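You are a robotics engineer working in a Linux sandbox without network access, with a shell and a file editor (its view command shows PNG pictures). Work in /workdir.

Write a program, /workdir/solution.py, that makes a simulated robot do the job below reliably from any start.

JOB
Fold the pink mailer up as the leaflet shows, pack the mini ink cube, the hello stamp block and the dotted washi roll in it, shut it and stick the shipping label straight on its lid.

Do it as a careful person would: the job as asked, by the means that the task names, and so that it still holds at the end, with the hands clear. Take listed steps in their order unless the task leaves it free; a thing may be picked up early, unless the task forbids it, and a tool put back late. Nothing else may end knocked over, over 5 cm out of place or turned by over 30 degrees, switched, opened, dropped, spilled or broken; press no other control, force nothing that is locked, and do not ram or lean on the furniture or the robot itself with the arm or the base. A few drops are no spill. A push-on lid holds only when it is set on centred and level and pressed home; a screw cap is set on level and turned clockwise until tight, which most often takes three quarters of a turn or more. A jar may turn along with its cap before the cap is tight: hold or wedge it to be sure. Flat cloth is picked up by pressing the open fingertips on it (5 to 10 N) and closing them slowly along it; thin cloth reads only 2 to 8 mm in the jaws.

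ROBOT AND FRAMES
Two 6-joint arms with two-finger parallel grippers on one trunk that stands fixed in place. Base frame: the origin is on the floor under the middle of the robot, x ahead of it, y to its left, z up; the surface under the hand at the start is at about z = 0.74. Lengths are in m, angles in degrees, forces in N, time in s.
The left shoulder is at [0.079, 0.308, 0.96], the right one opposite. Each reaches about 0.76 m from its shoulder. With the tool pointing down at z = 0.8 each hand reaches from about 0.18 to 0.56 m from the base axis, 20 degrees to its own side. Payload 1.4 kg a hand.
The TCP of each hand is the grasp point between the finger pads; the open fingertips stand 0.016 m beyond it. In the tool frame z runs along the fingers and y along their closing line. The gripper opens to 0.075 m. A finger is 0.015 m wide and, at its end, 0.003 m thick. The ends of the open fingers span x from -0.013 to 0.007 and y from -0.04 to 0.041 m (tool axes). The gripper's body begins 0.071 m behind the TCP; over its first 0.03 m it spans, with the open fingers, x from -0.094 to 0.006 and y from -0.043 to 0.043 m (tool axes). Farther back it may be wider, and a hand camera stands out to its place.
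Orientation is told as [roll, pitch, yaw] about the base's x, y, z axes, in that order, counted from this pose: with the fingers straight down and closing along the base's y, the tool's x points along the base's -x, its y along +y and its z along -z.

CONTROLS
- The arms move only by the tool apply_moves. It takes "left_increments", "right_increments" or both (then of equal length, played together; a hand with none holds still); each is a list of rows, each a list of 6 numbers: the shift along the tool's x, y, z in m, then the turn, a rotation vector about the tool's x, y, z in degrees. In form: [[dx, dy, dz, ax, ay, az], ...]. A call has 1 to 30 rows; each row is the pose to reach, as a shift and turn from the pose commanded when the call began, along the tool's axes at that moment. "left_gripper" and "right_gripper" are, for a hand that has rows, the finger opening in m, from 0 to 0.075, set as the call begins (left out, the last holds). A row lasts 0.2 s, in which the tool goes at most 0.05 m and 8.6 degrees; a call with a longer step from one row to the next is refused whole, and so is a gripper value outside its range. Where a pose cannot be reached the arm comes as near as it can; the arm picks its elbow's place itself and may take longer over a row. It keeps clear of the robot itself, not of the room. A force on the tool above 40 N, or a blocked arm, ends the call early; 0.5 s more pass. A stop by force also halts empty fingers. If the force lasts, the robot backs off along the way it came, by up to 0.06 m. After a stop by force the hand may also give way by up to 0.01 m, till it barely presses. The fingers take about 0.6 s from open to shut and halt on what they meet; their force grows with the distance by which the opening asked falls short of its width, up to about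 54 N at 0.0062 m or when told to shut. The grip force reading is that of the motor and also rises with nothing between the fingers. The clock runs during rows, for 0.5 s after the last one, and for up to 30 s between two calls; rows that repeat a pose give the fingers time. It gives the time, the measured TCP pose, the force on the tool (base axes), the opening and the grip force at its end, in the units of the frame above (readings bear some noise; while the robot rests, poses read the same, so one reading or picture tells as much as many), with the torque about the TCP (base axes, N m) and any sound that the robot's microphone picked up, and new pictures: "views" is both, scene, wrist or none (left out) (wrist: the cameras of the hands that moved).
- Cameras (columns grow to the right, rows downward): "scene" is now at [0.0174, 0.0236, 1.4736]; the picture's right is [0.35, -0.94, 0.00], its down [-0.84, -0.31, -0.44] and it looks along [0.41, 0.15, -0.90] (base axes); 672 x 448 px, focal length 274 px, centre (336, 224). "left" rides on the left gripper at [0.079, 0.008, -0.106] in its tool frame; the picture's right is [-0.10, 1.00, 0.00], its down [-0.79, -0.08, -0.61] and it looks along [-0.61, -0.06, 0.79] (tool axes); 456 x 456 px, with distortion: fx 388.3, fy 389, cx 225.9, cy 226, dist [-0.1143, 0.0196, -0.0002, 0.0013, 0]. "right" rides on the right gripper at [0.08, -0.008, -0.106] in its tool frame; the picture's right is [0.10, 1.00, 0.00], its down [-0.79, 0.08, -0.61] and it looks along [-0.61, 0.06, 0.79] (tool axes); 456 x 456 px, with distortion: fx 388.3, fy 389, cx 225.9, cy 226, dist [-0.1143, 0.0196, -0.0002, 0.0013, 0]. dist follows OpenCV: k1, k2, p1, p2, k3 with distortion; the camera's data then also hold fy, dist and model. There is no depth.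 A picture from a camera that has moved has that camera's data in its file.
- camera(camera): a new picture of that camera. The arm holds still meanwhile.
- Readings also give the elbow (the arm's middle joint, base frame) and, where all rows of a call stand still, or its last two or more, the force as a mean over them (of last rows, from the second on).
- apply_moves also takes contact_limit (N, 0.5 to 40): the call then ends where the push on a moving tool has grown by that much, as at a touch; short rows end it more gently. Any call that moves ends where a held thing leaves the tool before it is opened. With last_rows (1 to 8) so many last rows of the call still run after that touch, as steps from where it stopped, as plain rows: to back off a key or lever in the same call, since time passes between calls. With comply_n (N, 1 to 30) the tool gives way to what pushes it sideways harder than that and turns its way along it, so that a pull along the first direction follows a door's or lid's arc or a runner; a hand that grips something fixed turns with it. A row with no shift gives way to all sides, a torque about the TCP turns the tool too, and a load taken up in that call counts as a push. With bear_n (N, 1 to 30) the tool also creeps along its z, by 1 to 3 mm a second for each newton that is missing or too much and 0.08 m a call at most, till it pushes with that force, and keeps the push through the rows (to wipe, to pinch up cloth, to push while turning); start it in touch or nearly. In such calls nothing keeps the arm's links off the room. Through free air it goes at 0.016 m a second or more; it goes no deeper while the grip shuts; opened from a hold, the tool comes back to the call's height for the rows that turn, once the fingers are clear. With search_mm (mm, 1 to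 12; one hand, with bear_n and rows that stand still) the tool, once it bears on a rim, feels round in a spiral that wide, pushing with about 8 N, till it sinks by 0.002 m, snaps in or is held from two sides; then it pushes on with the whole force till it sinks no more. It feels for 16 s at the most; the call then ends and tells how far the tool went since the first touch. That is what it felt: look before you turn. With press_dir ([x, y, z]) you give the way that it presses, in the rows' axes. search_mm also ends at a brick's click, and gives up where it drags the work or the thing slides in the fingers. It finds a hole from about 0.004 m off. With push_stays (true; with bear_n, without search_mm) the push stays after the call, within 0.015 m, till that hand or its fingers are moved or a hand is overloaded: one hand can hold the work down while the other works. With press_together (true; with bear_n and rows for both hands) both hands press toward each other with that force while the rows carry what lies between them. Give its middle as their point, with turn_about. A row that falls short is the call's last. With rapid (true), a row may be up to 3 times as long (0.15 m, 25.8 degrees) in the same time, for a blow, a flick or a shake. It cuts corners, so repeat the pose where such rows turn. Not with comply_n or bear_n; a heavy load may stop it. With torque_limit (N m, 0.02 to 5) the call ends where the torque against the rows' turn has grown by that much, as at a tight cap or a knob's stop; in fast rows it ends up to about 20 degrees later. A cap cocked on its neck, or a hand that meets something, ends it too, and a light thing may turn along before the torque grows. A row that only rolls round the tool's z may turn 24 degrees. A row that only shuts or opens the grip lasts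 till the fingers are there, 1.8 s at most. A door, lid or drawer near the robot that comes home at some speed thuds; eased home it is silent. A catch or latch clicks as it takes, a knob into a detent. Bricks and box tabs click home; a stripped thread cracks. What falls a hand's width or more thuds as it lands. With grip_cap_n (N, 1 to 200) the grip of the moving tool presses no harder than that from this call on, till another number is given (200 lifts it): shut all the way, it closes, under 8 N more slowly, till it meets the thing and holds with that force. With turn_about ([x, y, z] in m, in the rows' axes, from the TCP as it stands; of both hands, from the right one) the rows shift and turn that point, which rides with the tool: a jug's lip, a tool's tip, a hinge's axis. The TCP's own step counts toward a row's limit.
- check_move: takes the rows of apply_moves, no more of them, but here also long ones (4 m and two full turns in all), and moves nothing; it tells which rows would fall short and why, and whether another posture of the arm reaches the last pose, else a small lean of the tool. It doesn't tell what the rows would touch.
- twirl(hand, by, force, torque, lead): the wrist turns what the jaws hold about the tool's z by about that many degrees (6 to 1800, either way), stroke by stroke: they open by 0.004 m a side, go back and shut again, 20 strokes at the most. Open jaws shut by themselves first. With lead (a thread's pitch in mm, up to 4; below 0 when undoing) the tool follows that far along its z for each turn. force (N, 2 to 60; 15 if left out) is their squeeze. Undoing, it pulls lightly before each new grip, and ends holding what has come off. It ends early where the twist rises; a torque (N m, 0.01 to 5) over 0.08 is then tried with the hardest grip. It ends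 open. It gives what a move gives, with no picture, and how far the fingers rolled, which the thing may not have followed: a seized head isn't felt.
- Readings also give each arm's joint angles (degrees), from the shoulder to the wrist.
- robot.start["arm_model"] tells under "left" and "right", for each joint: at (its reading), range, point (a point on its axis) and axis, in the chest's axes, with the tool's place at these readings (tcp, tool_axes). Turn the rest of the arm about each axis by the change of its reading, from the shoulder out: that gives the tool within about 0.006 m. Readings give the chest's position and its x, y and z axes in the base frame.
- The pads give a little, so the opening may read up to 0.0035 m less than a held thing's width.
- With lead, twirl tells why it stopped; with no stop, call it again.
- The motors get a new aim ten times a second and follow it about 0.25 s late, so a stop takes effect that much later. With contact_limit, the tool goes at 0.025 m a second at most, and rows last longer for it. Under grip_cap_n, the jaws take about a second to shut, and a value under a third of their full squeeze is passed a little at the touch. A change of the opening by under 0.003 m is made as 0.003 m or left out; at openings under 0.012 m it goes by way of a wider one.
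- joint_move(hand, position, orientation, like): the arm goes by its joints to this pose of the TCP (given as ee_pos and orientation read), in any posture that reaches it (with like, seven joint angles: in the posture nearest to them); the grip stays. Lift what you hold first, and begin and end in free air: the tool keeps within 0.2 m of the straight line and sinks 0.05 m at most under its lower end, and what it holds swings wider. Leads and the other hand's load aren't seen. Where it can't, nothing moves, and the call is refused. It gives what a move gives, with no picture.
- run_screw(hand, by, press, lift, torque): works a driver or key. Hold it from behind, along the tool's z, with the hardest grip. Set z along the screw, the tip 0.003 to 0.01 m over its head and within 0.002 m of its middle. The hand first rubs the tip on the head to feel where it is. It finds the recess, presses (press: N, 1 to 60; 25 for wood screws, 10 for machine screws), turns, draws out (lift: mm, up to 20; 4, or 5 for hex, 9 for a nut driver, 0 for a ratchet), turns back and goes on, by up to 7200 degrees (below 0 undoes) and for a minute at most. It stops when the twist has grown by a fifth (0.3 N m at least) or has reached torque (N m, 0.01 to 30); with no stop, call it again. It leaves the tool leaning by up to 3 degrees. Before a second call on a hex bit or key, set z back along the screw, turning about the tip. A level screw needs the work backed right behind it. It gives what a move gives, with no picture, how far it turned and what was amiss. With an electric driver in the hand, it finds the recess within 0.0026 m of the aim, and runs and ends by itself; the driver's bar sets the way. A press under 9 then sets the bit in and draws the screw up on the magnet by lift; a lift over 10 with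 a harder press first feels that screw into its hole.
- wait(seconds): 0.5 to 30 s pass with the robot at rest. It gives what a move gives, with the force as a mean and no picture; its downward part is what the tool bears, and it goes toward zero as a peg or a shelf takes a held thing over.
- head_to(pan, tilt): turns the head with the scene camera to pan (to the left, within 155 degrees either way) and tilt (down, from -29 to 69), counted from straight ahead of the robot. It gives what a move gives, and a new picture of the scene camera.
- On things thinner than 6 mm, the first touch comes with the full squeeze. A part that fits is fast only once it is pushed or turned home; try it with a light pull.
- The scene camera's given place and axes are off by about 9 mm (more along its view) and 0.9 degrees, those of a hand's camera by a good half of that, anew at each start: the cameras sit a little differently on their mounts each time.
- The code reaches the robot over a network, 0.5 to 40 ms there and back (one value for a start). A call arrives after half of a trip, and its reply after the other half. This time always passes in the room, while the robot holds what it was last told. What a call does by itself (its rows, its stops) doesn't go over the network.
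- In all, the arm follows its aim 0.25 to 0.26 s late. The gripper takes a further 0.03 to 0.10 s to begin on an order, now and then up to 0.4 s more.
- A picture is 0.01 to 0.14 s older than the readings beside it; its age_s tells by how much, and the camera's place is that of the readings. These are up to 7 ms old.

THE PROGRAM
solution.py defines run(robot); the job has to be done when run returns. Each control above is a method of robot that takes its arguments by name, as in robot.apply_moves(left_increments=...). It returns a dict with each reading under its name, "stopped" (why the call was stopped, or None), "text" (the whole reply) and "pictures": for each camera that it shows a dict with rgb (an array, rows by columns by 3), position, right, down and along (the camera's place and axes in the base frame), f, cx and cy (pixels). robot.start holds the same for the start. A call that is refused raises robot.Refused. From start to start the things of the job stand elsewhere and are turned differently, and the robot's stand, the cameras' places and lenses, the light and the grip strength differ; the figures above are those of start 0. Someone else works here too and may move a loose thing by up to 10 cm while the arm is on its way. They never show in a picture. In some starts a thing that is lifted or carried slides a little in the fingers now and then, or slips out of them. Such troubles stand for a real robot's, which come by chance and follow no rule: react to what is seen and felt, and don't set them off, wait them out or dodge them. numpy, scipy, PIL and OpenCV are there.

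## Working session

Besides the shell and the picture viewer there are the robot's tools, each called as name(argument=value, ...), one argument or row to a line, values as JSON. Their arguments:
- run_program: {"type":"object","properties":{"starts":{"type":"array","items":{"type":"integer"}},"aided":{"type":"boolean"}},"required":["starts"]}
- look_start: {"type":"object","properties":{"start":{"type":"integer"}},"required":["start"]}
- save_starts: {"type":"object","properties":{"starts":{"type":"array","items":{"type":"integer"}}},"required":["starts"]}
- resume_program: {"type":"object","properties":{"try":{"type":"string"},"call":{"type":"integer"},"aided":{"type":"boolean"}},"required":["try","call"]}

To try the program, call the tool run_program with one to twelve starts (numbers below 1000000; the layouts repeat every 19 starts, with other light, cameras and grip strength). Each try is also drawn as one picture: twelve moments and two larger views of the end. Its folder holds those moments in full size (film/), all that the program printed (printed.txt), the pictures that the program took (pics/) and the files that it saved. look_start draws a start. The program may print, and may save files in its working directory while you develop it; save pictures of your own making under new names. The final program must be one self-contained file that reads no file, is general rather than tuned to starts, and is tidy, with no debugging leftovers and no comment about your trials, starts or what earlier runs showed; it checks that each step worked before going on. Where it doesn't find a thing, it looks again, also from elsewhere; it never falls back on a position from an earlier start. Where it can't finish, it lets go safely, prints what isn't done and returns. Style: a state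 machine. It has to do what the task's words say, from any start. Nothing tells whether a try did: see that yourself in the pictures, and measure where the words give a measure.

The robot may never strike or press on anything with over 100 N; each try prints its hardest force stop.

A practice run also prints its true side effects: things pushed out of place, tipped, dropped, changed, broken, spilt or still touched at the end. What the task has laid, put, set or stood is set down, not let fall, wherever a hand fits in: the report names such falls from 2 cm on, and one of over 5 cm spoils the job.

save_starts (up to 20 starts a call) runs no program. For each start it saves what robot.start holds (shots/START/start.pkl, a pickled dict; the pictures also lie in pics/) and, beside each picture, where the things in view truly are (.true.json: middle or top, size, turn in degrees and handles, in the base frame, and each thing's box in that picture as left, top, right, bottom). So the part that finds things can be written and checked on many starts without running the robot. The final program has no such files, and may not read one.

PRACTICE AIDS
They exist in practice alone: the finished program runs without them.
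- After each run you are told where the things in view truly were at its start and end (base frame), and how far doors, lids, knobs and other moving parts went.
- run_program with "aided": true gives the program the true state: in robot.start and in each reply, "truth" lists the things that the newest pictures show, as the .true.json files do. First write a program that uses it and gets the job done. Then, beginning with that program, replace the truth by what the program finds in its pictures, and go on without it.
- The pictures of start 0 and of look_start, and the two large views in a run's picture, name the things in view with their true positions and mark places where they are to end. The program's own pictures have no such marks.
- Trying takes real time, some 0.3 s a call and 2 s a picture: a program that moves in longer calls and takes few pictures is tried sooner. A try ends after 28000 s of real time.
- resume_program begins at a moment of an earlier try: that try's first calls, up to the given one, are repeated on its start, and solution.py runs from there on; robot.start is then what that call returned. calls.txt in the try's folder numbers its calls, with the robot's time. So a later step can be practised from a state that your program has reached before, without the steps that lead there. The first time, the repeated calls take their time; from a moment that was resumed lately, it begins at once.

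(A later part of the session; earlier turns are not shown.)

```bash
cd /workdir && V="settle|travel|press_on|let_go" G="swing_lid|get_beh|look" dev/lg 78.103 100 175 | grep -B1 -A1 "_lid" | cut -c1-130 | tail -8; G="swing_lid|get_beh|bend_back" dev/lg 67 50 175 | cut -c1-130;  G="swing_lid|get_beh|bend_back" dev/lg 78.98 50 330 | cut -c1-130; dev/py dev/mont.py 4 0.7 runs/078_start101/o0168l.jpg runs/078_start101/o0168s.jpg runs/078_start101/o0158r.jpg runs/078_start101/o0180s.jpg
```

```text
[134] look ls box [329.7 -12.9   0.8] T331,-15,1 agr 0.90 0/243 front=-1(0) back=12~2(14) lid=1(-0) lo=-1 li=-1~2 rfe=1~2(0)
[135] get_behind_lid l[224 52 16] e[-0.5 -1.2 -0.5] F[-0 1 0] g0.0 
[136] swing_lid l[103 61 154] e[7 9.1 -11 ] F[-1 -1 2] g0.0 back:69 lid:9
[137] swing_lid l[217 61 68] e[5 7.6 -1.4] F[-0 -1 0] g0.0 back:28 lid:1
[138] swing_lid l[212 91 76] e[-0 2.7 -2.9] F[0 -1 0] g0.0 
[141] look lrs box [329.8 -12.9   0.8] T331,-15,1 agr 0.86 0/37/239 front=-1(0) back=26~2(28) lid=1 lo=-1 li=-1~2 rfe=1~2(0)
[145] get_behind_lid l[223 53 17] e[-1.6 -0.1 0.6] F[0 0 -0] g0.0 
[146] swing_lid l[101 61 156] e[5.6 8.9 -9 ] F[-1 -2 1] g0.0 back:70 lid:9
[147] swing_lid l[219 63 69] e[7.2 10.2 0.2] F[-0 -2 -0] g0.0 back:26 lid:0
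[148] swing_lid l[211 88 78] e[-0.6 0.2 -1.4] F[0 -0 0] g0.0 back:27
[288] get_behind_lid l[220 53 43] e[-0.9 -0.5 0 ] F[0 0 0] g0.0 back:26
[290] bend_back_wall_over l[-58 51 122] e[2.4 -1.2 1.5] F[-0 1 -0] g0.0 front:34 back:129 lid:8 rbe:-2
[291] bend_back_wall_over l[30 39 45] e[0.8 -0.9 10.3] F[0 -3 -4] g0.0 front:35 back:124 lid:2 ro:0 rbe:-1 :T357,67,-1
[292] bend_back_wall_over l[18 38 34] e[-2.6 -1.6 9.1] F[-1 -1 -11] g0.0 front:36 back:141 lbe:-8 rbe:-8
[294] bend_back_wall_over l[59 40 48] e[1.1 0.5 0.2] F[-0 -1 -0] g0.0 front:33 back:91 lo:0 lbe:-10 rbe:-10 :T357,67,-1 z1 t0
[295] bend_back_wall_over l[74 40 49] e[0.2 0.1 0.3] F[-0 -0 -0] g0.0 back:86 ro:0
[296] bend_back_wall_over l[74 150 49] e[-0.3 0.3 0.8] F[0 -1 -0] g0.0 
[313] get_behind_lid l[144 52 143] e[-1.4 -0.5 -2.8] F[-0 1 1] g0.0 
[314] swing_lid l[41 52 167] e[1.9 -0 -0.7] F[-0 1 0] g0.0 back:93 lid:6
[315] swing_lid l[145 53 145] e[-1.1 0.5 -0.3] F[0 -1 -0] g0.0 front:33 back:86 lid:2 :T358,68,-1 z1 t0
[316] swing_lid l[146 89 155] e[0.3 1.3 0.1] F[0 -1 -0] g0.0 back:88
(319, 1276, 3)
```

```bash
cd /workdir && V="settle|travel|press_on|let_go" dev/lg 78.104 258 281 | cut -c1-165; echo; V="settle|travel|press_on|let_go" dev/lg 78.100 138 150 | cut -c1-140; echo; V="settle|travel|press_on|let_go" dev/lg 78.103 200 226 | cut -c1-150
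```

```text
[258] look ls box [348.8  11.6  -1.3] T348,13,-1 z1 t0 agr 0.94 0/292 front=36~2(36) back=26(26) flap=-1~2(0) lfe=80~4 ro=-1(0) rfe=-1~2(0) rbe=-1(-0) rw=1~2
[259] get_behind_lid l[218 54 45] e[-1.8 0.6 -0.2] F[1 -0 -0] g0.0 
[261] bend_back_wall_over l[-58 51 124] e[2.3 -1.1 2.7] F[-0 0 -1] g0.0 front:37 back:128 lid:8 rbe:-1 :T347,13,-1 z1 t0
[262] bend_back_wall_over l[29 38 47] e[0.2 -1.5 11.7] F[0 -2 -4] g0.0 front:39 back:123 lid:2 ro:0 :T347,13,-1
[263] bend_back_wall_over l[17 39 35] e[-2.4 -0.5 11.9] F[-2 -2 -16] g0.0 front:38 back:142 lbe:-8
[265] bend_back_wall_over l[58 40 47] e[-0.2 0.1 -0.9] F[-0 -0 0] g0.0 front:34 back:91 lid:-1 lo:0 lbe:-17 :T347,13,-1 z1 t0
[266] bend_back_wall_over l[73 40 48] e[-1.3 -0.4 -0.4] F[0 -0 -0] g0.0 back:89 rbe:-17
[267] bend_back_wall_over l[74 150 48] e[0.2 0 -0.1] F[-0 -0 -0] g0.0 back:88 lt:0
[270] look lrs box [348.9  11.3  -1.1] T347,13,-1 z1 t0 agr 0.75 73/18/254 front=34~2(34) back=87(88) flap=-1~2 lfe=79~4 lbe=-0(-17) lw=1(-0) ro=-1(-0) rfe=-1~2(0) r
== 270 first_back_ear left f0 t=397.7
[273] look ls box [348.7  11.3  -1.1] T347,13,-1 z1 t0 agr 0.82 59/255 front=33~2(34) back=87(88) flap=-1 lfe=78~4 lbe=-0(-17) lw=1(-0) ro=-1(-0) rfe=-1~2(0) rbe=-1(
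[274] bend_far l[78 123 11] e[6.3 9.6 0.6] F[-1 -3 -1] g0.0 back:83 lbe:-24
[275] bend_far l[41 43 36] e[6.6 -5.2 6 ] F[0 0 -0] g0.0 back:80 lbe:-13 rt:0
[277] bend_far l[58 154 40] e[-1.6 0.6 -1 ] F[0 -0 0] g0.0 back:81 lbe:-18 :T348,13,-1 z1 t0
[280] look lrs box [349.2  11.3  -1. ] T348,13,-1 z1 t0 agr 0.78 108/13/276 front=33~2(34) back=80(81) lid=-1 flap=-1 lfe=78~4 lbe=-17(-18) lw=1(-0) ro=-1(-0) rt=1~2
!! first_back_ear: a back ear does not stay in
== 280 END first_back_ear t=421.5
[281] end  front:34 back:81 lo:0 lt:0 lbe:-18 rt:0 ri:0 rfe:0 rbe:-17 :T348,13,-1 z1 t0 teal:351,287,9,0 tan:613,268,9,-180 purple:438,296,8,-146 white:490,-312,75,-

[144] look ls box [321.5 -24.8   0.8] T327,-26,1 agr 0.98 26/239 back=-1(0) lid=1(0) lbe=1
[145] pry_lid l[219 45 8] e[-0.9 0.4 1.5] F[1 -0 -1] g59.9 
[146] pry_lid l[217 44 5] e[-2.8 3 -1 ] F[1 -1 -3] g59.9 
[147] pry_lid l[216 35 6] e[-3.8 -2.6 0.5] F[1 -5 -3] g60.2 
[148] pry_lid l[164 36 126] e[-0.2 -2.4 -2.7] F[-2 -5 2] g60.2 back:39 lid:11 :T328,-26,0
[150] pry_lid l[210 49 58] e[-0.6 1 -3.6] F[-1 -0 1] g59.9 back:15 lid:0

[200] look lrs box [354.3 -13.7  -0.4] T356,-15,-1 agr 0.82 118/57/119 front=-1(0) back=26~6(27) lid=1~2 lo=-1(0) lt=1~2(-0) lfe=92~3(90) rfe=1~2(0)
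== 200 lift_front left f0 t=286.0
[203] look ls box [354.  -13.7  -0.4] T356,-15,-1 agr 0.89 116/160 front=-1(0) back=26~6(27) lid=1~2 lo=-1(0) lt=1~2 lfe=92~4(90) rfe=1~2(0)
[204] lift_front_wall l[-85 81 32] e[-2 1 -2.8] F[0 0 2] g33.6 lt:0
[208] pinch l[-85 80 36] e[-2.6 0 1 ] F[0 0 -1] g2.3 lfe:88
[209] lift_front_wall l[-41 85 46] e[-27.8 5.3 20.7] F[7 -1 -7] g2.5 front:46 :T360,-14,-3
[211] lift_front_wall l[-47 85 46] e[-14.7 4.6 4.3] F[2 -0 -0] g2.3 front:36 lfe:89 :T360,-14,-4
[217] look lrs box [358.5 -11.6  -3.4] T360,-14,-3 agr 0.84 113/49/175 front=22(23) back=26~7(27) lo=-1(0) lt=1~2 li=1~2 lfe=93~5(89) rfe=1~2(0)
!! lift_front: the front wall does not stay up
== 217 lift_front left f1 t=306.5
[218] back_off l[-40 73 86] e[1.1 -1.5 1.3] F[-0 0 -0] g30.4 
[221] back_off r[-7 -41 24] e[-1.8 -0.9 -1.1] F[0 0 0] g56.1 
[222] back_off r[-4 -66 62] e[-0.1 -0.2 0.6] F[0 0 -1] g56.1 back:29
[226] look rs box [358.  -12.1  -3.4] T360,-14,-3 agr 0.86 114/189 front=23(23) back=26(27) lid=1~2 lt=1~2(0) lfe=92~5(89) rfe=1~2(0)
```

```bash
cd /workdir && dev/lg 78.97 1 25 | cut -c1-150 | grep -v find | tail -12; sed -n '20,26p' runs/078_start97/calls.txt | cut -c1-200; dev/lg 78.97 44 50 | cut -c1-150; echo;  V="settle|travel|press_on|let_go" dev/lg 78.100 131 137 | cut -c1-140; G="pry_lid|!!" dev/lg 78.100 150 175 | cut -c1-140;  G="look" dev/lg 78.100 150 156 | cut -c1-140
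```

```text
[14] travel l[19 130 37] e[0.8 0 1.5] F[-0 -0 -1] g75.0 
[16] travel l[56 205 35] e[-1.7 0.9 -0.8] F[0 -0 0] g75.0 
[17] look lllll box [341.3  44.9  -2.4] T341,43,-3 agr 0.80 71/97/71/67/169 
[18] travel l[-89 404 201] e[-1.1 1.8 1 ] F[0 -1 -0] g75.0 back:0
  call 19 apply_moves {'stopped': 'stopped in row 4 (right hand): the arm was blocked; the commanded pose is now the measured one', 'stopped in row 4 
[19] travel r[-32 -457 196] e[0 0 0] F[0 0 0] g75.0 
!! calibrate: a move was cut short (stopped in row 4 (right hand): the arm was blocked; the commanded pose is now the measured one)
== 19 calibrate left f1 t=40.2
[20] back_off l[-89 404 201] e[-0 -0 0] F[0 0 -0] g75.0 
[21] back_off r[-33 -457 196] e[-0.1 -0.4 0.1] F[0 0 -0] g75.0 
[23] travel l[-88 400 199] e[0.2 -1.3 -1.3] F[-0 0 1] g75.0 
[25] travel r[-37 -462 197] e[13.4 35.1 -2.5] F[-4 -7 -0] g74.6 
20 40.9 s apply_moves
21 41.7 s apply_moves
22 42.5 s joint_move
23 43.6 s apply_moves
24 44.5 s joint_move
25 45.9 s apply_moves
26 49.6 s apply_moves
[44] look rrrr box [339.3  43.1  -2.5] T341,43,-3 agr 0.81 80/115/87/70 
!! calibrate: the right hand finds no free way
== 44 calibrate left f2 t=88.0
[45] back_off l[-86 403 201] e[1.5 0.9 1 ] F[-0 -0 -1] g75.0 
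[46] back_off r[25 -131 31] e[2.3 0.9 -0.1] F[-0 0 -0] g75.0 
[48] travel l[-87 404 199] e[0 0.5 -0.5] F[0 -0 0] g75.0 
!! calibrate: the right hand finds no free way
== 48 END calibrate t=92.5
[49] end  front:0 ro:0 rbe:0 rw:0 :T341,43,-3 teal:498,384,9,-16 tan:541,198,9,-128 purple:280,331,8,128 white:396,-226,75,-89

[131] look s box [321.6 -25.    0.9] T327,-26,1 z1 t0 agr 0.97 349 lbe=1
== 131 raise_lid left f0 t=180.8
[135] look rs box [321.6 -24.9   0.6] T327,-26,1 z1 t0 agr 0.92 122/255 back=-1(-0) lid=1 lbe=1
[150] pry_lid l[210 49 58] e[-0.6 1 -3.6] F[-1 -0 1] g59.9 back:15 lid:0
[151] pry_lid l[210 58 97] e[0.2 0.2 -4 ] F[-1 0 1] g59.9 
!! raise_lid: the lid did not come off the mat
[154] look lrs box [322.4 -24.9   0.3] T328,-26,0 agr 0.69 2/57/227 front=-1(0) back=8~2(15) lid=1(0) lo=-1 lbe=1
```

```bash
cd /workdir && V="settle|travel|press_on|let_go" dev/lg 78.98 151 235 | sed -E 's/ (front|lid|flap|l[a-z]+|r[a-z]+)=\S+//g' | cut -c1-120 | head -40; G="roll" dev/lg 78.98 440 453
```

```text
[151] look lrs box [278.5  71.9  -1.5] T286,73,-2 agr 0.88 4/75/189 back=27(27)
== 151 square_up left f0 t=209.3
[160] look ls box [278.3  71.7  -1.4] T286,73,-2 agr 0.88 22/188 back=27~2(27)
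[161] drag l[-2 52 8] e[-2.2 0.6 -1 ] F[0 0 1] g59.4 
[165] drag l[-1 53 5] e[-1.3 1.9 0.3] F[0 -0 -2] g59.4 back:26
[166] drag l[-1 42 5] e[-1.4 8.1 0.7] F[-0 -2 -3] g59.6 ro:0
[167] drag l[41 43 4] e[-3.4 0 -0.1] F[0 -0 -0] g59.4 :T313,70,-9 z1 t0
[169] look ls box [305.2  69.7  -9.1] T313,70,-9 z1 t0 agr 0.95 15/250 back=26~3(26)
[170] drag l[20 49 4] e[-2 1.6 -0.2] F[0 -0 -0] g59.4 :T329,70,-3 z1 t0
[172] look ls box [321.1  69.2  -2.5] T329,70,-3 z1 t0 agr 0.92 14/254 back=26~4(26)
[173] drag l[11 45 4] e[-1.1 3 -0.3] F[0 -0 -0] g59.4 :T330,69,-2
[175] look ls box [322.4  68.6  -1.9] T330,69,-2 agr 0.93 13/254 back=26~5(26)
[176] drag l[10 45 4] e[-1 3.8 0 ] F[0 -1 -0] g59.4 :T331,69,-1
[178] look ls box [323.1  68.   -1.1] T331,69,-1 agr 0.92 14/254 back=26~5(26)
[179] drag l[11 44 33] e[0.4 2.4 -1.3] F[-0 -0 1] g59.4 :T336,69,2 z20 t22
[182] look s box [ 390.8  127.  -121.6] T336,69,2 z20 t22 agr 0.16 102 back=26~2
!! square_up: the mailer does not look as expected
== 182 square_up left f1 t=250.1
[183] back_off l[-61 383 200] e[-0.1 1.3 0.4] F[0 -0 -0] g74.5 
[184] back_off r[-45 -518 199] e[-1.4 0.1 -0.5] F[0 -0 0] g75.0 
[191] look ls box [ 414.9   85.2 -149.6] T333,68,2 z12 t12 agr 0.13 0/109 back=28~2(26)
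!! square_up: the mailer does not look as expected
== 191 square_up left f2 t=260.4
[192] back_off l[-3 52 26] e[-1 -0.4 -0.5] F[0 0 0] g59.4 :T331,68,2
[193] back_off l[-2 56 71] e[-1 -0.4 -0.6] F[0 0 0] g59.4 
[194] back_off r[-41 -519 201] e[1.1 0.4 0.1] F[-0 -0 -0] g75.0 
[201] look ls box [323.3  67.7   1.7] T331,68,2 agr 0.88 12/249 back=25~2(26)
[202] drag l[-2 51 9] e[-2.1 0 -0.5] F[0 0 0] g59.4 
[206] drag l[-2 53 5] e[-2 1.3 0.2] F[0 -0 -2] g59.4 
[207] drag l[-1 38 3] e[-1 3.6 -1.4] F[0 -1 -0] g59.4 :T333,62,3
[208] drag l[21 42 5] e[-3.2 -0.5 0.7] F[0 -0 -0] g59.4 :T343,66,-3
[210] look ls box [334.9  65.3  -2.8] T343,66,-3 agr 0.96 18/251 back=25~4(26)
[211] drag l[14 47 5] e[-2.7 1.3 0.7] F[0 -0 -1] g59.4 ro:0 :T347,67,-5
[213] look ls box [338.9  65.9  -4.9] T347,67,-5 agr 0.96 16/251 back=25~5(26)
[214] drag l[11 47 5] e[-2.3 1.7 0.9] F[0 -1 -1] g59.4 :T349,66,-4 z1 t0
[216] look ls box [341.4  65.7  -3.8] T349,66,-4 z1 t0 agr 0.96 14/250 back=25~5(26)
[217] drag l[12 45 5] e[-1.7 1.3 1.1] F[0 -1 -1] g59.4 :T353,64,0 z1 t0
[219] look ls box [346.1  63.8  -0.1] T353,64,0 z1 t0 agr 0.95 14/246 back=24~6(26)
[220] drag l[12 47 32] e[0.7 1.6 -1.5] F[-0 -0 1] g59.4 :T354,66,1
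[223] look s box [346.   64.9   1. ] T354,66,1 agr 0.94 279 back=25~5(27)
[451] roll_side_wall r[-23 -65 66] e[-0.2 3.1 5.3] F[1 3 -3] g39.9 back:88 ro:91 rt:60 ri:4 rfe:93
[452] roll_side_wall r[-22 -64 63] e[0.1 2.6 11 ] F[3 4 -9] g39.9 rt:67 ri:5
```

```bash
cd /workdir && cat > tmp/t.py <<'E'
from mv import *
from lay import LAY
d=rundir('78.97'); n,J=pickle.load(open(d+'/c0044.pkl','rb')); mat=J['mat']; tr=unplain(J['tr']); print(plan_of(mat))
for n,w,h,a,q,wf in moves(d):
    if n in(3,25) and h=='right':
        L=arm_lumps(h,Chain(h,q),75); print(n,[round(place(inverse(mat),l)[:,1].min()) for l in L])
for k,L in LAY.items():
    s=pickle.load(open(f'/workdir/shots/{k}/start.pkl','rb')); print(k,np.round(L.get('green project mat',(0,0,0))),np.round(np.array(s['left_ee_pos'][:2]+s['right_ee_pos'][:2])*1e3),end=' | ')
D=pickle.load(open(sorted(glob.glob(d+'/u*.pkl'))[0],'rb')); v=unplain(D['views'])[0]; im=v.rgb[...,::-1].copy()
for y in(-560,560):
  for a,b in(((-230,y,-9),(410,y,-9)),((410,y,-9),(410,y,300)),((-230,y,-9),(-230,y,300))):
    for p in v.project(place(mat,np.linspace(a,b,25))): cv2.circle(im,tuple(p.round().astype(int).tolist()),1,(0,0,255),-1)
cv2.imwrite('/workdir/tmp/m.png',im)
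E
dev/py tmp/t.py
```

```text
[367.5  70.    2.6]
3 [-448, -529, -450, -547, -448, -550, -554, -532, -519, -502, -512, -504, -564, -533, -545, -524, -448, -440, -422]
25 [-448, -529, -450, -546, -447, -550, -554, -532, -520, -502, -512, -504, -564, -535, -546, -526, -451, -442, -425]
0 [382 119   0] [328. 428. 272.  -2.] | 1 [427   2   1] [307. 246. 264. -63.] | 2 [0 0 0] [303. 255. 274. -17.] | 3 [319  59   1] [314. 352. 272. -12.] | 4 [370 103   0] [309. 394. 272.  17.] | 5 [0 0 0] [343. 197. 263. -68.] | 6 [374  24   1] [ 309.  244.  298. -404.] | 7 [0 0 0] [283. 176. 258. -85.] | 8 [0 0 0] [298. 149. 262. -72.] | 9 [469   3   1] [ 322.  221.  280. -434.] | 10 [0 0 0] [ 274.    1.  311. -467.] | 11 [0 0 0] [ 299.  147.  314. -113.] | 12 [0 0 0] [334. 333. 272.  -3.] | 13 [322   9   0] [327. 273. 273. -21.] | 14 [468 -54  -1] [ 290.  165.  313. -112.] | 15 [374 -60  -1] [ 299.  148.  307. -130.] | 16 [421  34  -2] [335. 288. 268. -56.] | 17 [367  84   0] [291. 320. 274.  10.] | 18 [519  20   0] [ 232.  494.  318. -101.] | 
```

```bash
cd /workdir && wc -l src/*.py && cat src/60_job.py
```

```text
   233 src/10_geometry.py
   121 src/20_mailer.py
   182 src/30_vision.py
   110 src/35_things.py
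   248 src/40_tracker.py
   225 src/50_motion.py
   236 src/55_hand.py
   377 src/58_strokes.py
   607 src/60_job.py
  2339 total
# ---------------------------------------------------------------------------------------------
# Sliding the blank to where both hands can work on it

BLANK_MIDDLE = frame((38, 0, 0))
FINGER_SPOTS = np.array([(-28, 204, 0), (-28, -204, 0), (-76, 135, 0), (214, 76, 0)])  # where fingers touch the mat
NEAREST_SPOTS = lattice([-170], (-140, 140), [0])  # how near the robot the hands come
FARTHEST_SPOTS = lattice([250], (-215, 215), [130])  # how far the wrists swing out behind the mailer


def work_place(room, angles):
    """Where the mailer should lie with such folds. That is where it lies now, if it does well enough there."""
    bulk = np.vstack([card_points(folded(np.eye(4), angles), ["flap"])[::3], FARTHEST_SPOTS])
    fingers = FINGER_SPOTS[:3 if angles.get("back", 0) > 10 else 4] * (1, SIDE[leading_hand(room)], 1)
    _, mat_y, mat_yaw = plan_of(room.mat)

    def worth(plans):
        x, y, yaw = plans.T
        ahead, aside, up = place(inverse(room.mat), spread_out(bulk, plans)).T
        middle = place(inverse(room.label.pose), spread_out(BLANK_MIDDLE[None, :3, 3], plans))[:, 0]
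        lacks = [np.minimum(ahead - LEAFLET_SLOPE * up - LEAFLET_FOOT, 250 - np.abs(aside)).max(axis=0) + 14,
                 (np.abs(place(inverse(room.mat), spread_out(fingers, plans))[..., :2]) - MAT).max(axis=(1, 2)) + 10,
                 250 - norm(middle - np.clip(middle, *np.transpose(FEEDER))),
                 (178 - spread_out(NEAREST_SPOTS, plans)[..., 0].min(axis=1)) / 2]
        return -(4 * np.maximum(lacks, 0).sum(axis=0) + 0.6 * np.abs(x - 355) + 2 * np.abs(wrap(yaw - mat_yaw / 4))
                 + 0.2 * np.abs(y - mat_y - 10) + 0.5 * np.maximum(np.abs(y) - 70, 0))

    now = plan_of(room.tracker.box)
    best = best_plan(worth, vec(350, 0, mat_yaw / 4), 160, 4, 0, 1)
    return lying(*(now if np.diff(worth(np.array([now, best])))[0] < 18 else best))


def leading_hand(room):
    """The hand that begins the folding: the left one, unless the mat lies far to the right."""
    return "left" if room.mat[1, 3] > -110 else "right"


def in_slot(slot, camera_side, tilt, y=76.7, z=0.8):
    """One tip of the open fingers in a slot of the floor, the other a little above the card."""
    finger = 30 * slot * (1 if camera_side else -1)
    return stance((0, slot * y, z + 6 * sin(tilt)), camera_side, (tilt, camera_side + 180), (6, 90 * slot), at=(0, finger, 0))


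def drag(room, goal):
    """Takes the blank along by a slot, as far towards the goal as one hand can."""
    body, tracker = room.body, room.tracker
    stops = [tracker.box @ BLANK_MIDDLE, goal @ BLANK_MIDDLE]
    if apart(*stops)[1] > 25:
        stops[1:1] = [frame(stops[1][:3, 3] + (-12, 8, 0), stop[:3, :3]) for stop in stops]
    path = [stop @ inverse(BLANK_MIDDLE) for stop in stops[:1] + in_steps({"blank": stops}, 25, 12)["blank"]]
    reached, hand, hook = 1, None, None
    for name in sorted(HANDS, key=lambda name: -SIDE[name] * goal[1, 3]):
        points = room.obstacles(name)
        points = points[points[:, 2] > 6]
        for tilt, camera_side, slot in itertools.product((0, 9, 18), (180, 0), (SIDE[name], -SIDE[name])):
            pose = in_slot(slot, camera_side, tilt, z=8)
            count = len(list(itertools.takewhile(lambda stop: room.allows(name, [stop @ pose], 60, points, 8), path)))
            if count > reached:
                reached, hand, hook = count, name, functools.partial(in_slot, slot, camera_side, tilt)
    require(hand, "no hand can take the mailer along")
    for _ in range(2):
        room.travel(hand, tracker.box @ hook(81, 25), 60)
        room.look([hand])
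        if apart(body.goal(hand), tracker.box @ hook(81, 25))[0] < 8:
            break
    body.move(hand, tracker.box @ hook(81, 6), speed=40)
    body.settle(hand)
    body.move(hand, tracker.box @ hook(81, 2), push=-1.5 * EZ)
    inward = unit((tracker.box @ (hook(70) - hook(80)))[:3, 3])
    body.move(hand, tracker.box @ hook(64, 1), speed=10, push=0.7 * inward - EZ)
    aim = end = path[reached - 1]
    body.move(hand, *(stop @ hook() for stop in path[:reached]), speed=45)
    tracker.put_box(*plan_of(end), 20, 15)
    for _ in range(4):
        room.look([hand])
        lag = plan_of(end) - plan_of(tracker.box)
        lag[2] = wrap(lag[2])
        if not 1 < norm(lag / (4, 4, 1.5)) < 18:
            break
        aim = blend(tracker.box, end, 0.9) @ inverse(tracker.box) @ aim
        body.move(hand, aim @ hook(), speed=25)
    body.move(hand, shifted(body.goal(hand), 30 * EZ))


# ---------------------------------------------------------------------------------------------
# Carrying the things to pack

GRIP_ON_ITEMS = 14.0
LEANS = (10, -12, 35, -28)


def gap_for(item):
    return 2 * item.half[1] + 18


def is_packed(item, box):
    return (np.abs(place(inverse(box), item.pose[:3, 3])[:2]) < (42, 66)).all()


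def in_the_way(item, spot, box):
    """Whether an item at a spot lies where the card or the hands pass low during the folding."""
    local = np.abs(place(inverse(box), spot)[:2] - [(-20, 0), (100, 0)])
    return norm(np.maximum(local - [(70, 240), (215, 212)], 0)).min() < item.radius


def grasps(room, hand, item, pose, leans, points):
    """The grasps, as (side, lean), with which a hand can take or leave an item that has a pose."""
    sides = sorted(range(0, 360, item.symmetry), key=lambda side: abs(wrap(plan_of(pose)[2] + side)))
    for lean, side in itertools.product(leans, sides):
        grasp = pose @ item.grasp(side, lean)
        if room.allows(hand, [shifted(grasp, 4 * EZ), shifted(grasp, 40 * EZ)], gap_for(item), points, 8):
            yield side, lean


def can_carry(room, hand, item, stops, points):
    return room.allows(hand, in_steps({hand: stops}, 40, 20)[hand], 2 * item.half[1], points, 8)


def hand_beside(box, spot):
    return "left" if place(inverse(box), spot)[1] > 0 else "right"


def way_into_box(box, hand, item):
    """The hand's poses that bring a held item from beside the mailer to just above its place in it."""
    x, y, _ = item.berth[:3, 3]
    stops = [(x - 6, 175 * SIDE[hand], 28), (x - 6, 125 * SIDE[hand], 70), (x - 6, y, 70), (x - 2, y, 26), (x, y, 23),
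             (x, y, CARD + 4)]
    return [box @ frame(stop) @ item.grasp(0, item.lean) for stop in stops]


def packing_grasp(room, hand, item, pose, box, points):
    """A grasp with which an item that has this pose can go straight into the mailer, or None."""
    for grasp in grasps(room, hand, item, pose, [item.lean], points):
        if can_carry(room, hand, item, [shifted(pose @ item.grasp(*grasp), 28 * EZ), way_into_box(box, hand, item)[0]], points):
            return grasp
    return None


def parking(room, item, box, for_folding):
    """A hand, a grasp and a free pose to which they can bring an item, best one fit to pack it from."""
    others = [thing for thing in room.items if thing is not item]
    card = card_points(room.tracker.panels())
    spots = [spot for spot in place(room.mat, lattice(range(-170, 171, 20), range(-372, 373, 12), [0]))
             if not (for_folding and in_the_way(item, spot + 8 * unit(box[:3, 3] - spot), box))
             and norm(card - spot).min() > item.radius + 15
             and all(norm(spot - thing.pose[:3, 3]) > item.radius + thing.radius + 22 for thing in others)]
    spots.sort(key=lambda spot: norm(spot - item.pose[:3, 3]) + 2 * max(0, 400 - spot[0]))
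    points = {hand: room.obstacles(hand, item) for hand in HANDS}
    picks = {hand: list(grasps(room, hand, item, item.pose, LEANS, points[hand])) for hand in HANDS}
    for packable, spot, yaw in itertools.product((True, False), spots[:120:3], (0, -45, 45, 90)[:1 + item.symmetry // 60]):
        pose, hand = lying(*spot[:2], yaw), hand_beside(box, spot)
        if not picks[hand] or packable and not packing_grasp(room, hand, item, pose, box, points[hand]):
            continue
        for (side, lean), pick in itertools.product(grasps(room, hand, item, pose, LEANS, points[hand]), picks[hand]):
            stops = [shifted(stop, 25 * EZ) for stop in (item.pose @ item.grasp(*pick), pose @ item.grasp(side, lean))]
            if pick[1] == lean and apart(*stops)[1] < 120 and can_carry(room, hand, item, stops, points[hand]):
                return hand, pick, pose @ lying(0, 0, side - pick[0])
    raise Trouble(f"there is no way to put the {item.name} aside")


def pick(room, hand, item, grasp):
    """Takes hold of an item, after looking once more where it is."""
    body = room.body
    planned = item.pose @ item.grasp(*grasp)
    room.travel(hand, shifted(planned, 36 * EZ), OPEN)
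    require(room.sees(item, body.view(hand)), f"the {item.name} is not where it was")
    pose = min((item.pose @ item.grasp(side, grasp[1]) for side in range(0, 360, item.symmetry)),
               key=lambda pose: apart(pose, planned)[1])
    if item.symmetry < 90:
        pose[:3, :3] = planned[:3, :3]
    require((np.array(apart(pose, planned)) < (14, 12)).all(), f"the {item.name} has been moved")
    body.move(hand, shifted(pose, 22 * EZ), gap=gap_for(item))
    body.move(hand, pose, speed=40)
    body.settle(hand)
    body.grip(hand, 0, grip_cap_n=GRIP_ON_ITEMS)
    room.load = hand, item, pose
    carry(room, shifted(pose, 8 * EZ))


def carry(room, *poses, speed=70.0):
    hand, item, _ = room.load
    for pose in poses:
        room.body.move(hand, pose, speed=speed)
        require(is_held(room), f"the {item.name} is not in the fingers")


def is_held(room):
    hand, item, _ = room.load
    return abs(room.body.gap(hand) - 2 * item.half[1]) < 6


def put_down(room, rise):
    """Lowers the held item the last 4 mm, until it stands, and leaves it."""
    (hand, item, _), body = room.load, room.body
    body.settle(hand)
    pose = shifted(body.goal(hand), -4 * EZ)
    body.move(hand, pose, speed=20, push=-1.5 * EZ)
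    body.move(hand, pose)
    body.grip(hand, 2 * item.half[1] + 7)
    room.load = None
    body.move(hand, shifted(pose, 22 * EZ), speed=40)
    body.move(hand, shifted(pose, rise))
    body.arms[hand].in_step = False


def put_back(room):
    """Returns the item to where it was taken, if it is still in the fingers."""
    hand, _, home = room.load
    if is_held(room):
        here = room.body.pose(hand)
        height = max(here[2, 3], 85 if apart(here, home)[0] > 60 else 0, home[2, 3] + 4)
        carry(room, *(shifted(pose, (height - pose[2, 3]) * EZ) for pose in (here, home)), shifted(home, 4 * EZ))
        put_down(room, 40 * EZ)
    else:
        room.load = None
        room.body.grip(hand, min(room.body.gap(hand) + 10, OPEN))
        room.body.move(hand, shifted(room.body.goal(hand), 40 * EZ))


def put_aside(room, item, box, for_folding):
    hand, grasp, pose = parking(room, item, box, for_folding)
    pick(room, hand, item, grasp)
    start, end = room.body.goal(hand), pose @ item.grasp(*grasp)
    line = np.linspace(item.pose[:3, 3], pose[:3, 3], 20)
    crowded = any(norm(line - thing.pose[:3, 3]).min() < 85 for thing in room.items if thing is not item)
    rise = 25 if crowded else 9
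    carry(room, shifted(start, (rise - 8) * EZ), shifted(end, rise * EZ), shifted(end, 4 * EZ))
    put_down(room, 40 * EZ)
    item.pose = pose
    require(room.sees(item, room.body.view(hand)), f"the {item.name} is not where it was put")


# ---------------------------------------------------------------------------------------------
# The label. It is pinched by the end that overhangs its feeder and then stands out flat from the fingers.

LABEL_FREE = 58.0
LABEL_PLACE = vec(0, -20, 56)  # its middle on the shut lid


def label_grip(point, camera_side, heading, pitch=50, gap=0):
    """Fingers pointing ahead and down, one above the other, the camera to the left (1) or right (-1)."""
    z, x = vec(*polar(heading), 0), camera_side * vec(*polar(heading + 90), 0)
    return frame(point, turn(pitch * EY) @ np.array([x, cross(z, x), z]).T) @ frame((0, -camera_side * gap / 2, 0))


def laying(style, slope, up=0, back=0, gap=0):
    """The hand's pose when the label's far end is on the lid and the rest slopes up to the fingers."""
    return label_grip(LABEL_PLACE + (38 - LABEL_FREE * cos(slope) - back, 0, LABEL_FREE * sin(slope) + up), *style, gap=gap)


# ---------------------------------------------------------------------------------------------
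# The state machine. Each state does one step, checks it and names the next state.

class Job:
    TRIES = 4

    def __init__(self, robot):
        self.robot, self.tracker = robot, Tracker()
        self.body = Body(robot, self.tracker)
        self.room = Room(self.body)
        self.hands = {name: Hand(name, self.room) for name in HANDS}
        self.worker, self.helper = self.hands.values()
        self.state, self.failures = "survey", 0
        self.label_style = None

    def swap_roles(self):
        self.worker, self.helper = self.helper, self.worker

    def angle(self, crease):
        return self.tracker.angles[crease]

    def measure(self, **bent):
        """Looks at the creases just worked; those that exist twice are meant on the worker's side."""
        names = [name.replace("_", " ") for name in bent]
        self.room.look(bent={name if name in CREASES else f"{self.worker.name} {name}": angle
                             for name, angle in zip(names, bent.values())})

    def park(self):
        for name, hand in self.hands.items():
            hand.let_go()
            self.room.travel(name, PARKED[name], OPEN)

    # -- getting ready

    def survey(self):
        room, tracker = self.room, self.tracker
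        self.body.swing(PARKED)
        self.body.note(self.robot.head_to(pan=(0, -25, 25)[self.failures % 3], tilt=64))
        view = self.body.view("scene")
        room.mat = find_mat(view, tracker.evidence(view, "green"))
        require(room.mat is not None, "the mat is not in sight")
        room.furnish()
        tracker.find_box(view, plan_of(room.mat), 240, 180)
        tracker.loosen(30, 3)
        tracker.update([view])
        require(tracker.agreement() > 0.6, "the mailer is not in sight")
        for thing in (room.label, *room.items):
            if not room.sees(thing, view):
                room.search(thing)
            room.furnish()
        return "calibrate"

    def calibrate(self):
        """Learns the arms' and the cameras' errors by looking at the blank's corners from many sides."""
        room, tracker = self.room, self.tracker
        corners = [(x, s * y, 0) for x, y in ((-100, 85), (-54, 120), (54, 120), (104, 90), (200, 72)) for s in (1, -1)]
        self.park()
        for hand in HANDS:
            handy = vec(330, tracker.box[1, 3] + 100 * SIDE[hand], 0)
            targets = sorted(place(tracker.box, corners), key=lambda corner: norm(corner - handy))[:3]
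            views = []
            for count, bearing in enumerate(((180, -15, 180, 260), (100, 0, 0, 225), (60, 25, 130, 215), (150, 25, 110, 225),
                                             (200, 30, 90, 215), (235, 5, 90, 205), (170, -5, 180, 195), (90, 22, 90, 235))):
                sights = (room.vantage(hand, targets[(count + k) % 3], *bearing) for k in range(3))
                views += itertools.islice(filter(None, sights), 1)
            require(len(views) >= 4, f"the {hand} camera cannot get near the mailer")
            tips = find_fingertips(views)
            require(tips is not None, f"the {hand} camera does not show its fingertips")
            tracker.fit_fingertips(views[0], tips)
            tracker.update(views, (60, 40, 25, 12, 7, 4, 3))
            require(tracker.agreement() > 0.7, f"the {hand} camera's pictures do not agree")
            room.travel(hand, PARKED[hand], OPEN)
        view = room.look([])[0]
        room.mat = find_mat(view, tracker.evidence(view, "green"))
        for thing in (room.label, *room.items):
            room.sees(thing, view)
        room.furnish()
        return "make_room"

    def make_room(self):
        room = self.room
        box = work_place(room, {})
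        for item in sorted(room.items, key=lambda item: -norm(item.pose[:3, 3] - box[:3, 3])):
            if in_the_way(item, item.pose[:3, 3], box):
                room.search(item)
                put_aside(room, item, box, for_folding=True)
                return "make_room"
        if self.worker.name != leading_hand(room):
            self.swap_roles()
        return "square_up"

    def square_up(self):
        for _ in range(4):
            goal = work_place(self.room, self.tracker.angles)
            if max(apart(goal, self.tracker.box)) < 1:
                return "raise_lid" if self.angle("back") < 22 else "stand_ear"
            self.park()
            drag(self.room, goal)
            self.park()
            self.room.look([])
        raise Trouble("the mailer does not come to lie square")

    # -- folding the tray

    def raise_lid(self):
        hold_floor(self.helper)
        if self.angle("back") < 10:
            pry_lid(self.worker, (5.5, 6.5, 5, 7.5)[self.failures])
            self.measure(back=17)
            require(self.angle("back") >= 10, "the lid did not come off the mat")
        swing_lid(self.worker, 78)
        self.measure(back=33)
        require(self.angle("back") >= 22, "the back wall does not stay up")
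        return "square_up"

    def stand_ear(self):
        hold_floor(self.helper)
        if self.worker.angle("front ear") < 12:
            pry_front_ear(self.worker, (4.5, 6, 5, 7)[self.failures])
            self.measure(front_ear=30)
            require(self.worker.angle("front ear") >= 12, "the front ear did not come off the mat")
        else:
            self.worker.approach(at_flat_ear(30, 62))
        stand_front_ear(self.worker)
        self.measure(front_ear=88)
        require(self.worker.angle("front ear") > 68, "the front ear does not stand")
        return "lift_front"

    def lift_front(self):
        hold_floor(self.helper)
        lift_front_wall(self.worker)
        self.measure(front=38)
        require(self.angle("front") > 24, "the front wall does not stay up")
        return "stand_back"

    def stand_back(self):
        self.worker.stand_by()
        hold_side_flap(self.helper)
        bend_back_wall_over(self.worker, 149 + self.failures, 9 + 2 * self.failures)
        self.measure(back=88)
        require(self.angle("back") > 84 - 2 * self.failures, "the back wall does not stand")
        return "first_back_ear"

    def first_back_ear(self):
        hold_side_flap(self.helper)
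        tuck_back_ear(self.worker, 157)
        self.measure(back=75, back_ear=92)
        require(self.worker.angle("back ear") > 78, "a back ear does not stay in")
        if self.angle("back") < 85:
            swing_lid(self.worker, 97)
            self.measure(back=88)
        return "stand_front"

    def stand_front(self):
        hold_side_wall(self.worker)
        raise_front_wall(self.helper)
        self.tracker.expect("front", 89, 1.5)
        return "side_wall"

    def side_wall(self):
        hand = self.worker
        hold_front_wall(self.helper)
        if hand.angle("outer") > 25:
            regain_side_wall(hand)
        else:
            if hand.angle("top") < 12:
                curl_side_flap(hand, (5, 6, 4.5, 7)[self.failures])
                self.measure(top=28)
                require(hand.angle("top") >= 12, "the side flap did not come off the mat")
            raise_side_wall(hand)
        roll_side_wall(hand)
        click_side_wall(hand)
        shape = LOCKED_SIDE if self.body.clicked else SPRUNG_SIDE
        for crease, angle in shape.items():
            self.tracker.expect(f"{hand.name} {crease}", angle, 4)
        self.measure(outer=shape["outer"])
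        require(hand.angle("outer") > 80, "the side wall did not lock")
        self.tracker.lock({f"{hand.name} {crease}": angle for crease, angle in LOCKED_SIDE.items()})
        self.tracker.lock({"front": 89.5, "back": 89.5})
        if not self.body.clicked:
            press_side_wall(hand)
        return "pack" if self.helper.angle("outer") > 80 else "change_sides"

    def change_sides(self):
        self.helper.stand_by()
        self.swap_roles()
        return "other_ears"

    def other_ears(self):
        hold_front_wall(self.helper)
        if self.worker.angle("back ear") < 78:
            tuck_back_ear(self.worker, 150 + 4 * self.failures)
            self.measure(back_ear=92)
        if self.worker.angle("front ear") < 78:
            tuck_front_ear(self.worker, 154 + 3 * self.failures)
            self.measure(front_ear=92)
        require(min(self.worker.angle("back ear"), self.worker.angle("front ear")) >= 78, "an ear does not stay in")
        return "side_wall"

    # -- packing

    def pack(self):
        room = self.room
        self.park()
        view = room.look([])[0]
        for item in room.items:
            if not room.sees(item, view) and not is_packed(item, self.tracker.box):
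                room.search(item)
        loose = [item for item in room.items if not is_packed(item, self.tracker.box)]
        if not loose:
            return "wing"
        item, box = loose[0], self.tracker.box
        hand = hand_beside(box, item.pose[:3, 3])
        grasp = packing_grasp(room, hand, item, item.pose, box, room.obstacles(hand, item))
        if not grasp:
            put_aside(room, item, box, for_folding=False)
            return "pack"
        pick(room, hand, item, grasp)
        carry(room, shifted(self.body.goal(hand), 20 * EZ), *way_into_box(box, hand, item)[:2])
        room.look([hand])
        carry(room, *way_into_box(self.tracker.box, hand, item)[2:], speed=50)
        put_down(room, self.tracker.box[:3, :3] @ (-8, 0, 75))
        item.pose = self.tracker.box @ item.berth
        return "pack"

    # -- shutting

    def wing(self):
        self.worker.stand_by()
        hold_front_wall(self.helper)
        fold_wing(self.worker)
        self.measure(wing=91)
        require(self.worker.angle("wing") > 78, "a wing does not stay folded")
        if self.helper.angle("wing") > 70:
            return "tuck_flap"
        self.swap_roles()
        return "wing"

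    def tuck_flap(self):
        hold_front_wall(self.helper)
        fold_tuck_flap(self.worker)
        self.measure(flap=45)
        require(self.angle("flap") > 30, "the tuck flap does not stay folded")
        return "shut"

    def shut(self):
        hold_wall_top(self.helper)
        steer_lid(self.worker)
        self.tracker.lock({"flap": 89, "left wing": 90, "right wing": 90})
        self.worker.stand_by()
        self.measure(lid=90)
        require(self.angle("lid") > 86, "the lid does not stay shut")
        self.tracker.lock({"back": 91, "lid": 91})
        return "take_label"

    # -- labelling

    def take_label(self):
        room, body, label = self.room, self.body, self.room.label
        name = "left" if label.pose[1, 3] > self.tracker.box[1, 3] else "right"
        self.worker, self.helper = self.hands[name], self.hands[OTHER[name]]
        self.worker.let_go()
        self.helper.stand_by()
        points = room.obstacles(name, label)

        def pose(x, up, style):
            return label.pose @ label_grip((x, 0, label.height + up), *style)

        styles = [(side * SIDE[name], heading * side * SIDE[name]) for heading in (10, 0, 20, -10, -20, -35, -48) for side in (1, -1)]
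        style = next((style for style in styles if room.allows(
            name, [pose(-40, 30, style), pose(-32, 4, style), pose(-10, 80, style),
                   self.tracker.box @ laying(style, 53, 25), self.tracker.box @ laying(style, 10, 4, 20)], 10, points, 6)), None)
        require(style, "the label is out of reach")
        self.label_style = style
        room.travel(name, pose(-58, 62, style), 30)
        require(room.sees(label, body.view(name)), "the label is not on its feeder")
        body.move(name, pose(-40, 20, style), pose(-32, 0, style))
        body.settle(name)
        body.move(name, pose(-19, -1, style), pose(-19, 6, style), speed=20)
        body.move(name, pose(-21, 3, style), gap=16)
        body.move(name, pose(-23, 2, style), gap=0, grip_cap_n=15)
        body.grip(name, 0)
        body.move(name, *(pose(x, up, style) for x, up in ((-20, 15), (-10, 35), (-5, 55), (-10, 80))), speed=30)
        return "lay_label"

    def lay_label(self):
        body, name, style = self.body, self.worker.name, self.label_style
        body.move(name, self.tracker.box @ laying(style, 53, 50), speed=80)
        require(not self.room.sees(self.room.label, body.view("scene")), "the label has stayed on its feeder")
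        for up in (16, 5):
            self.room.look()
            body.move(name, self.tracker.box @ laying(style, 53, up), speed=40)
            body.settle(name)
        body.move(name, *(self.tracker.box @ laying(style, slope) for slope in (48, 35, 20, 10)), speed=30)
        return "leave_label"

    def leave_label(self):
        """The label sticks to the lower finger, so it is held down while that is drawn away."""
        body, name, style, box = self.body, self.worker.name, self.label_style, self.tracker.box
        hold_label(self.helper)
        body.move(name, box @ laying(style, 10, gap=10), gap=10)
        body.move(name, *(box @ laying(style, 10, *way, 10) for way in ((-2, 22), (0, 55), (25, 55))), speed=20)
        require(norm(self.worker.miss()) < 8, "the label does not come off the finger")
        body.arms[name].in_step = False
        return "press_label"

    def press_label(self):
        hand = self.worker

        def pose(x, y, up):
            return stance((LABEL_PLACE + (x, y, up)) * (1, SIDE[hand.name], 1), 180, (18, 90))

        self.helper.stand_by()
        hand.approach(pose(31, 0, 25))
        for x, y in itertools.product(np.linspace(32, -32, 6), (0, 17, -17)):
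            hand.stroke([pose(x, y, 6), pose(x, y, 0), pose(x, y, 0), pose(x, y, 0), pose(x, y, 0), pose(x, y, 6)],
                        np.outer((0, -1, -7, -7, 0, 0), EZ))
        hand.by(0, 0, 40)
        return "finish"

    def finish(self):
        self.park()
        self.room.look([])
        label = Thing("label on the lid", "white", (75, 50, LABEL_PLACE[2] - CARD), 180)
        self.room.search(label)
        x, y, yaw = plan_of(inverse(self.tracker.box @ frame(LABEL_PLACE)) @ label.pose)
        require(np.hypot(x, y) < 14 and abs(wrap(yaw, 180)) < 7, "the label is not straight in its place")
        print("The mailer is folded, packed, shut and labelled.")

    # -- when a step fails

    def recover(self):
        """Frees the hands. A front wall that nothing else holds up yet is kept for the next try."""
        if self.room.load:
            put_back(self.room)
        if self.state not in ("lay_label", "leave_label"):
            self.worker.back_off()
        if self.state == "side_wall" and self.helper.holds == "pinch":
            pinch_wall(self.helper)
        else:
            self.helper.back_off()

    def step(self):
        try:
            if self.failures:
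                self.recover()
            self.state, self.failures = getattr(self, self.state)(), 0
        except Trouble as trouble:
            print(f"{self.state}: {trouble}")
            self.failures += 1
            if self.failures == self.TRIES:
                self.state = None


def run(robot):
    job = Job(robot)
    while job.state:
        job.step()
```

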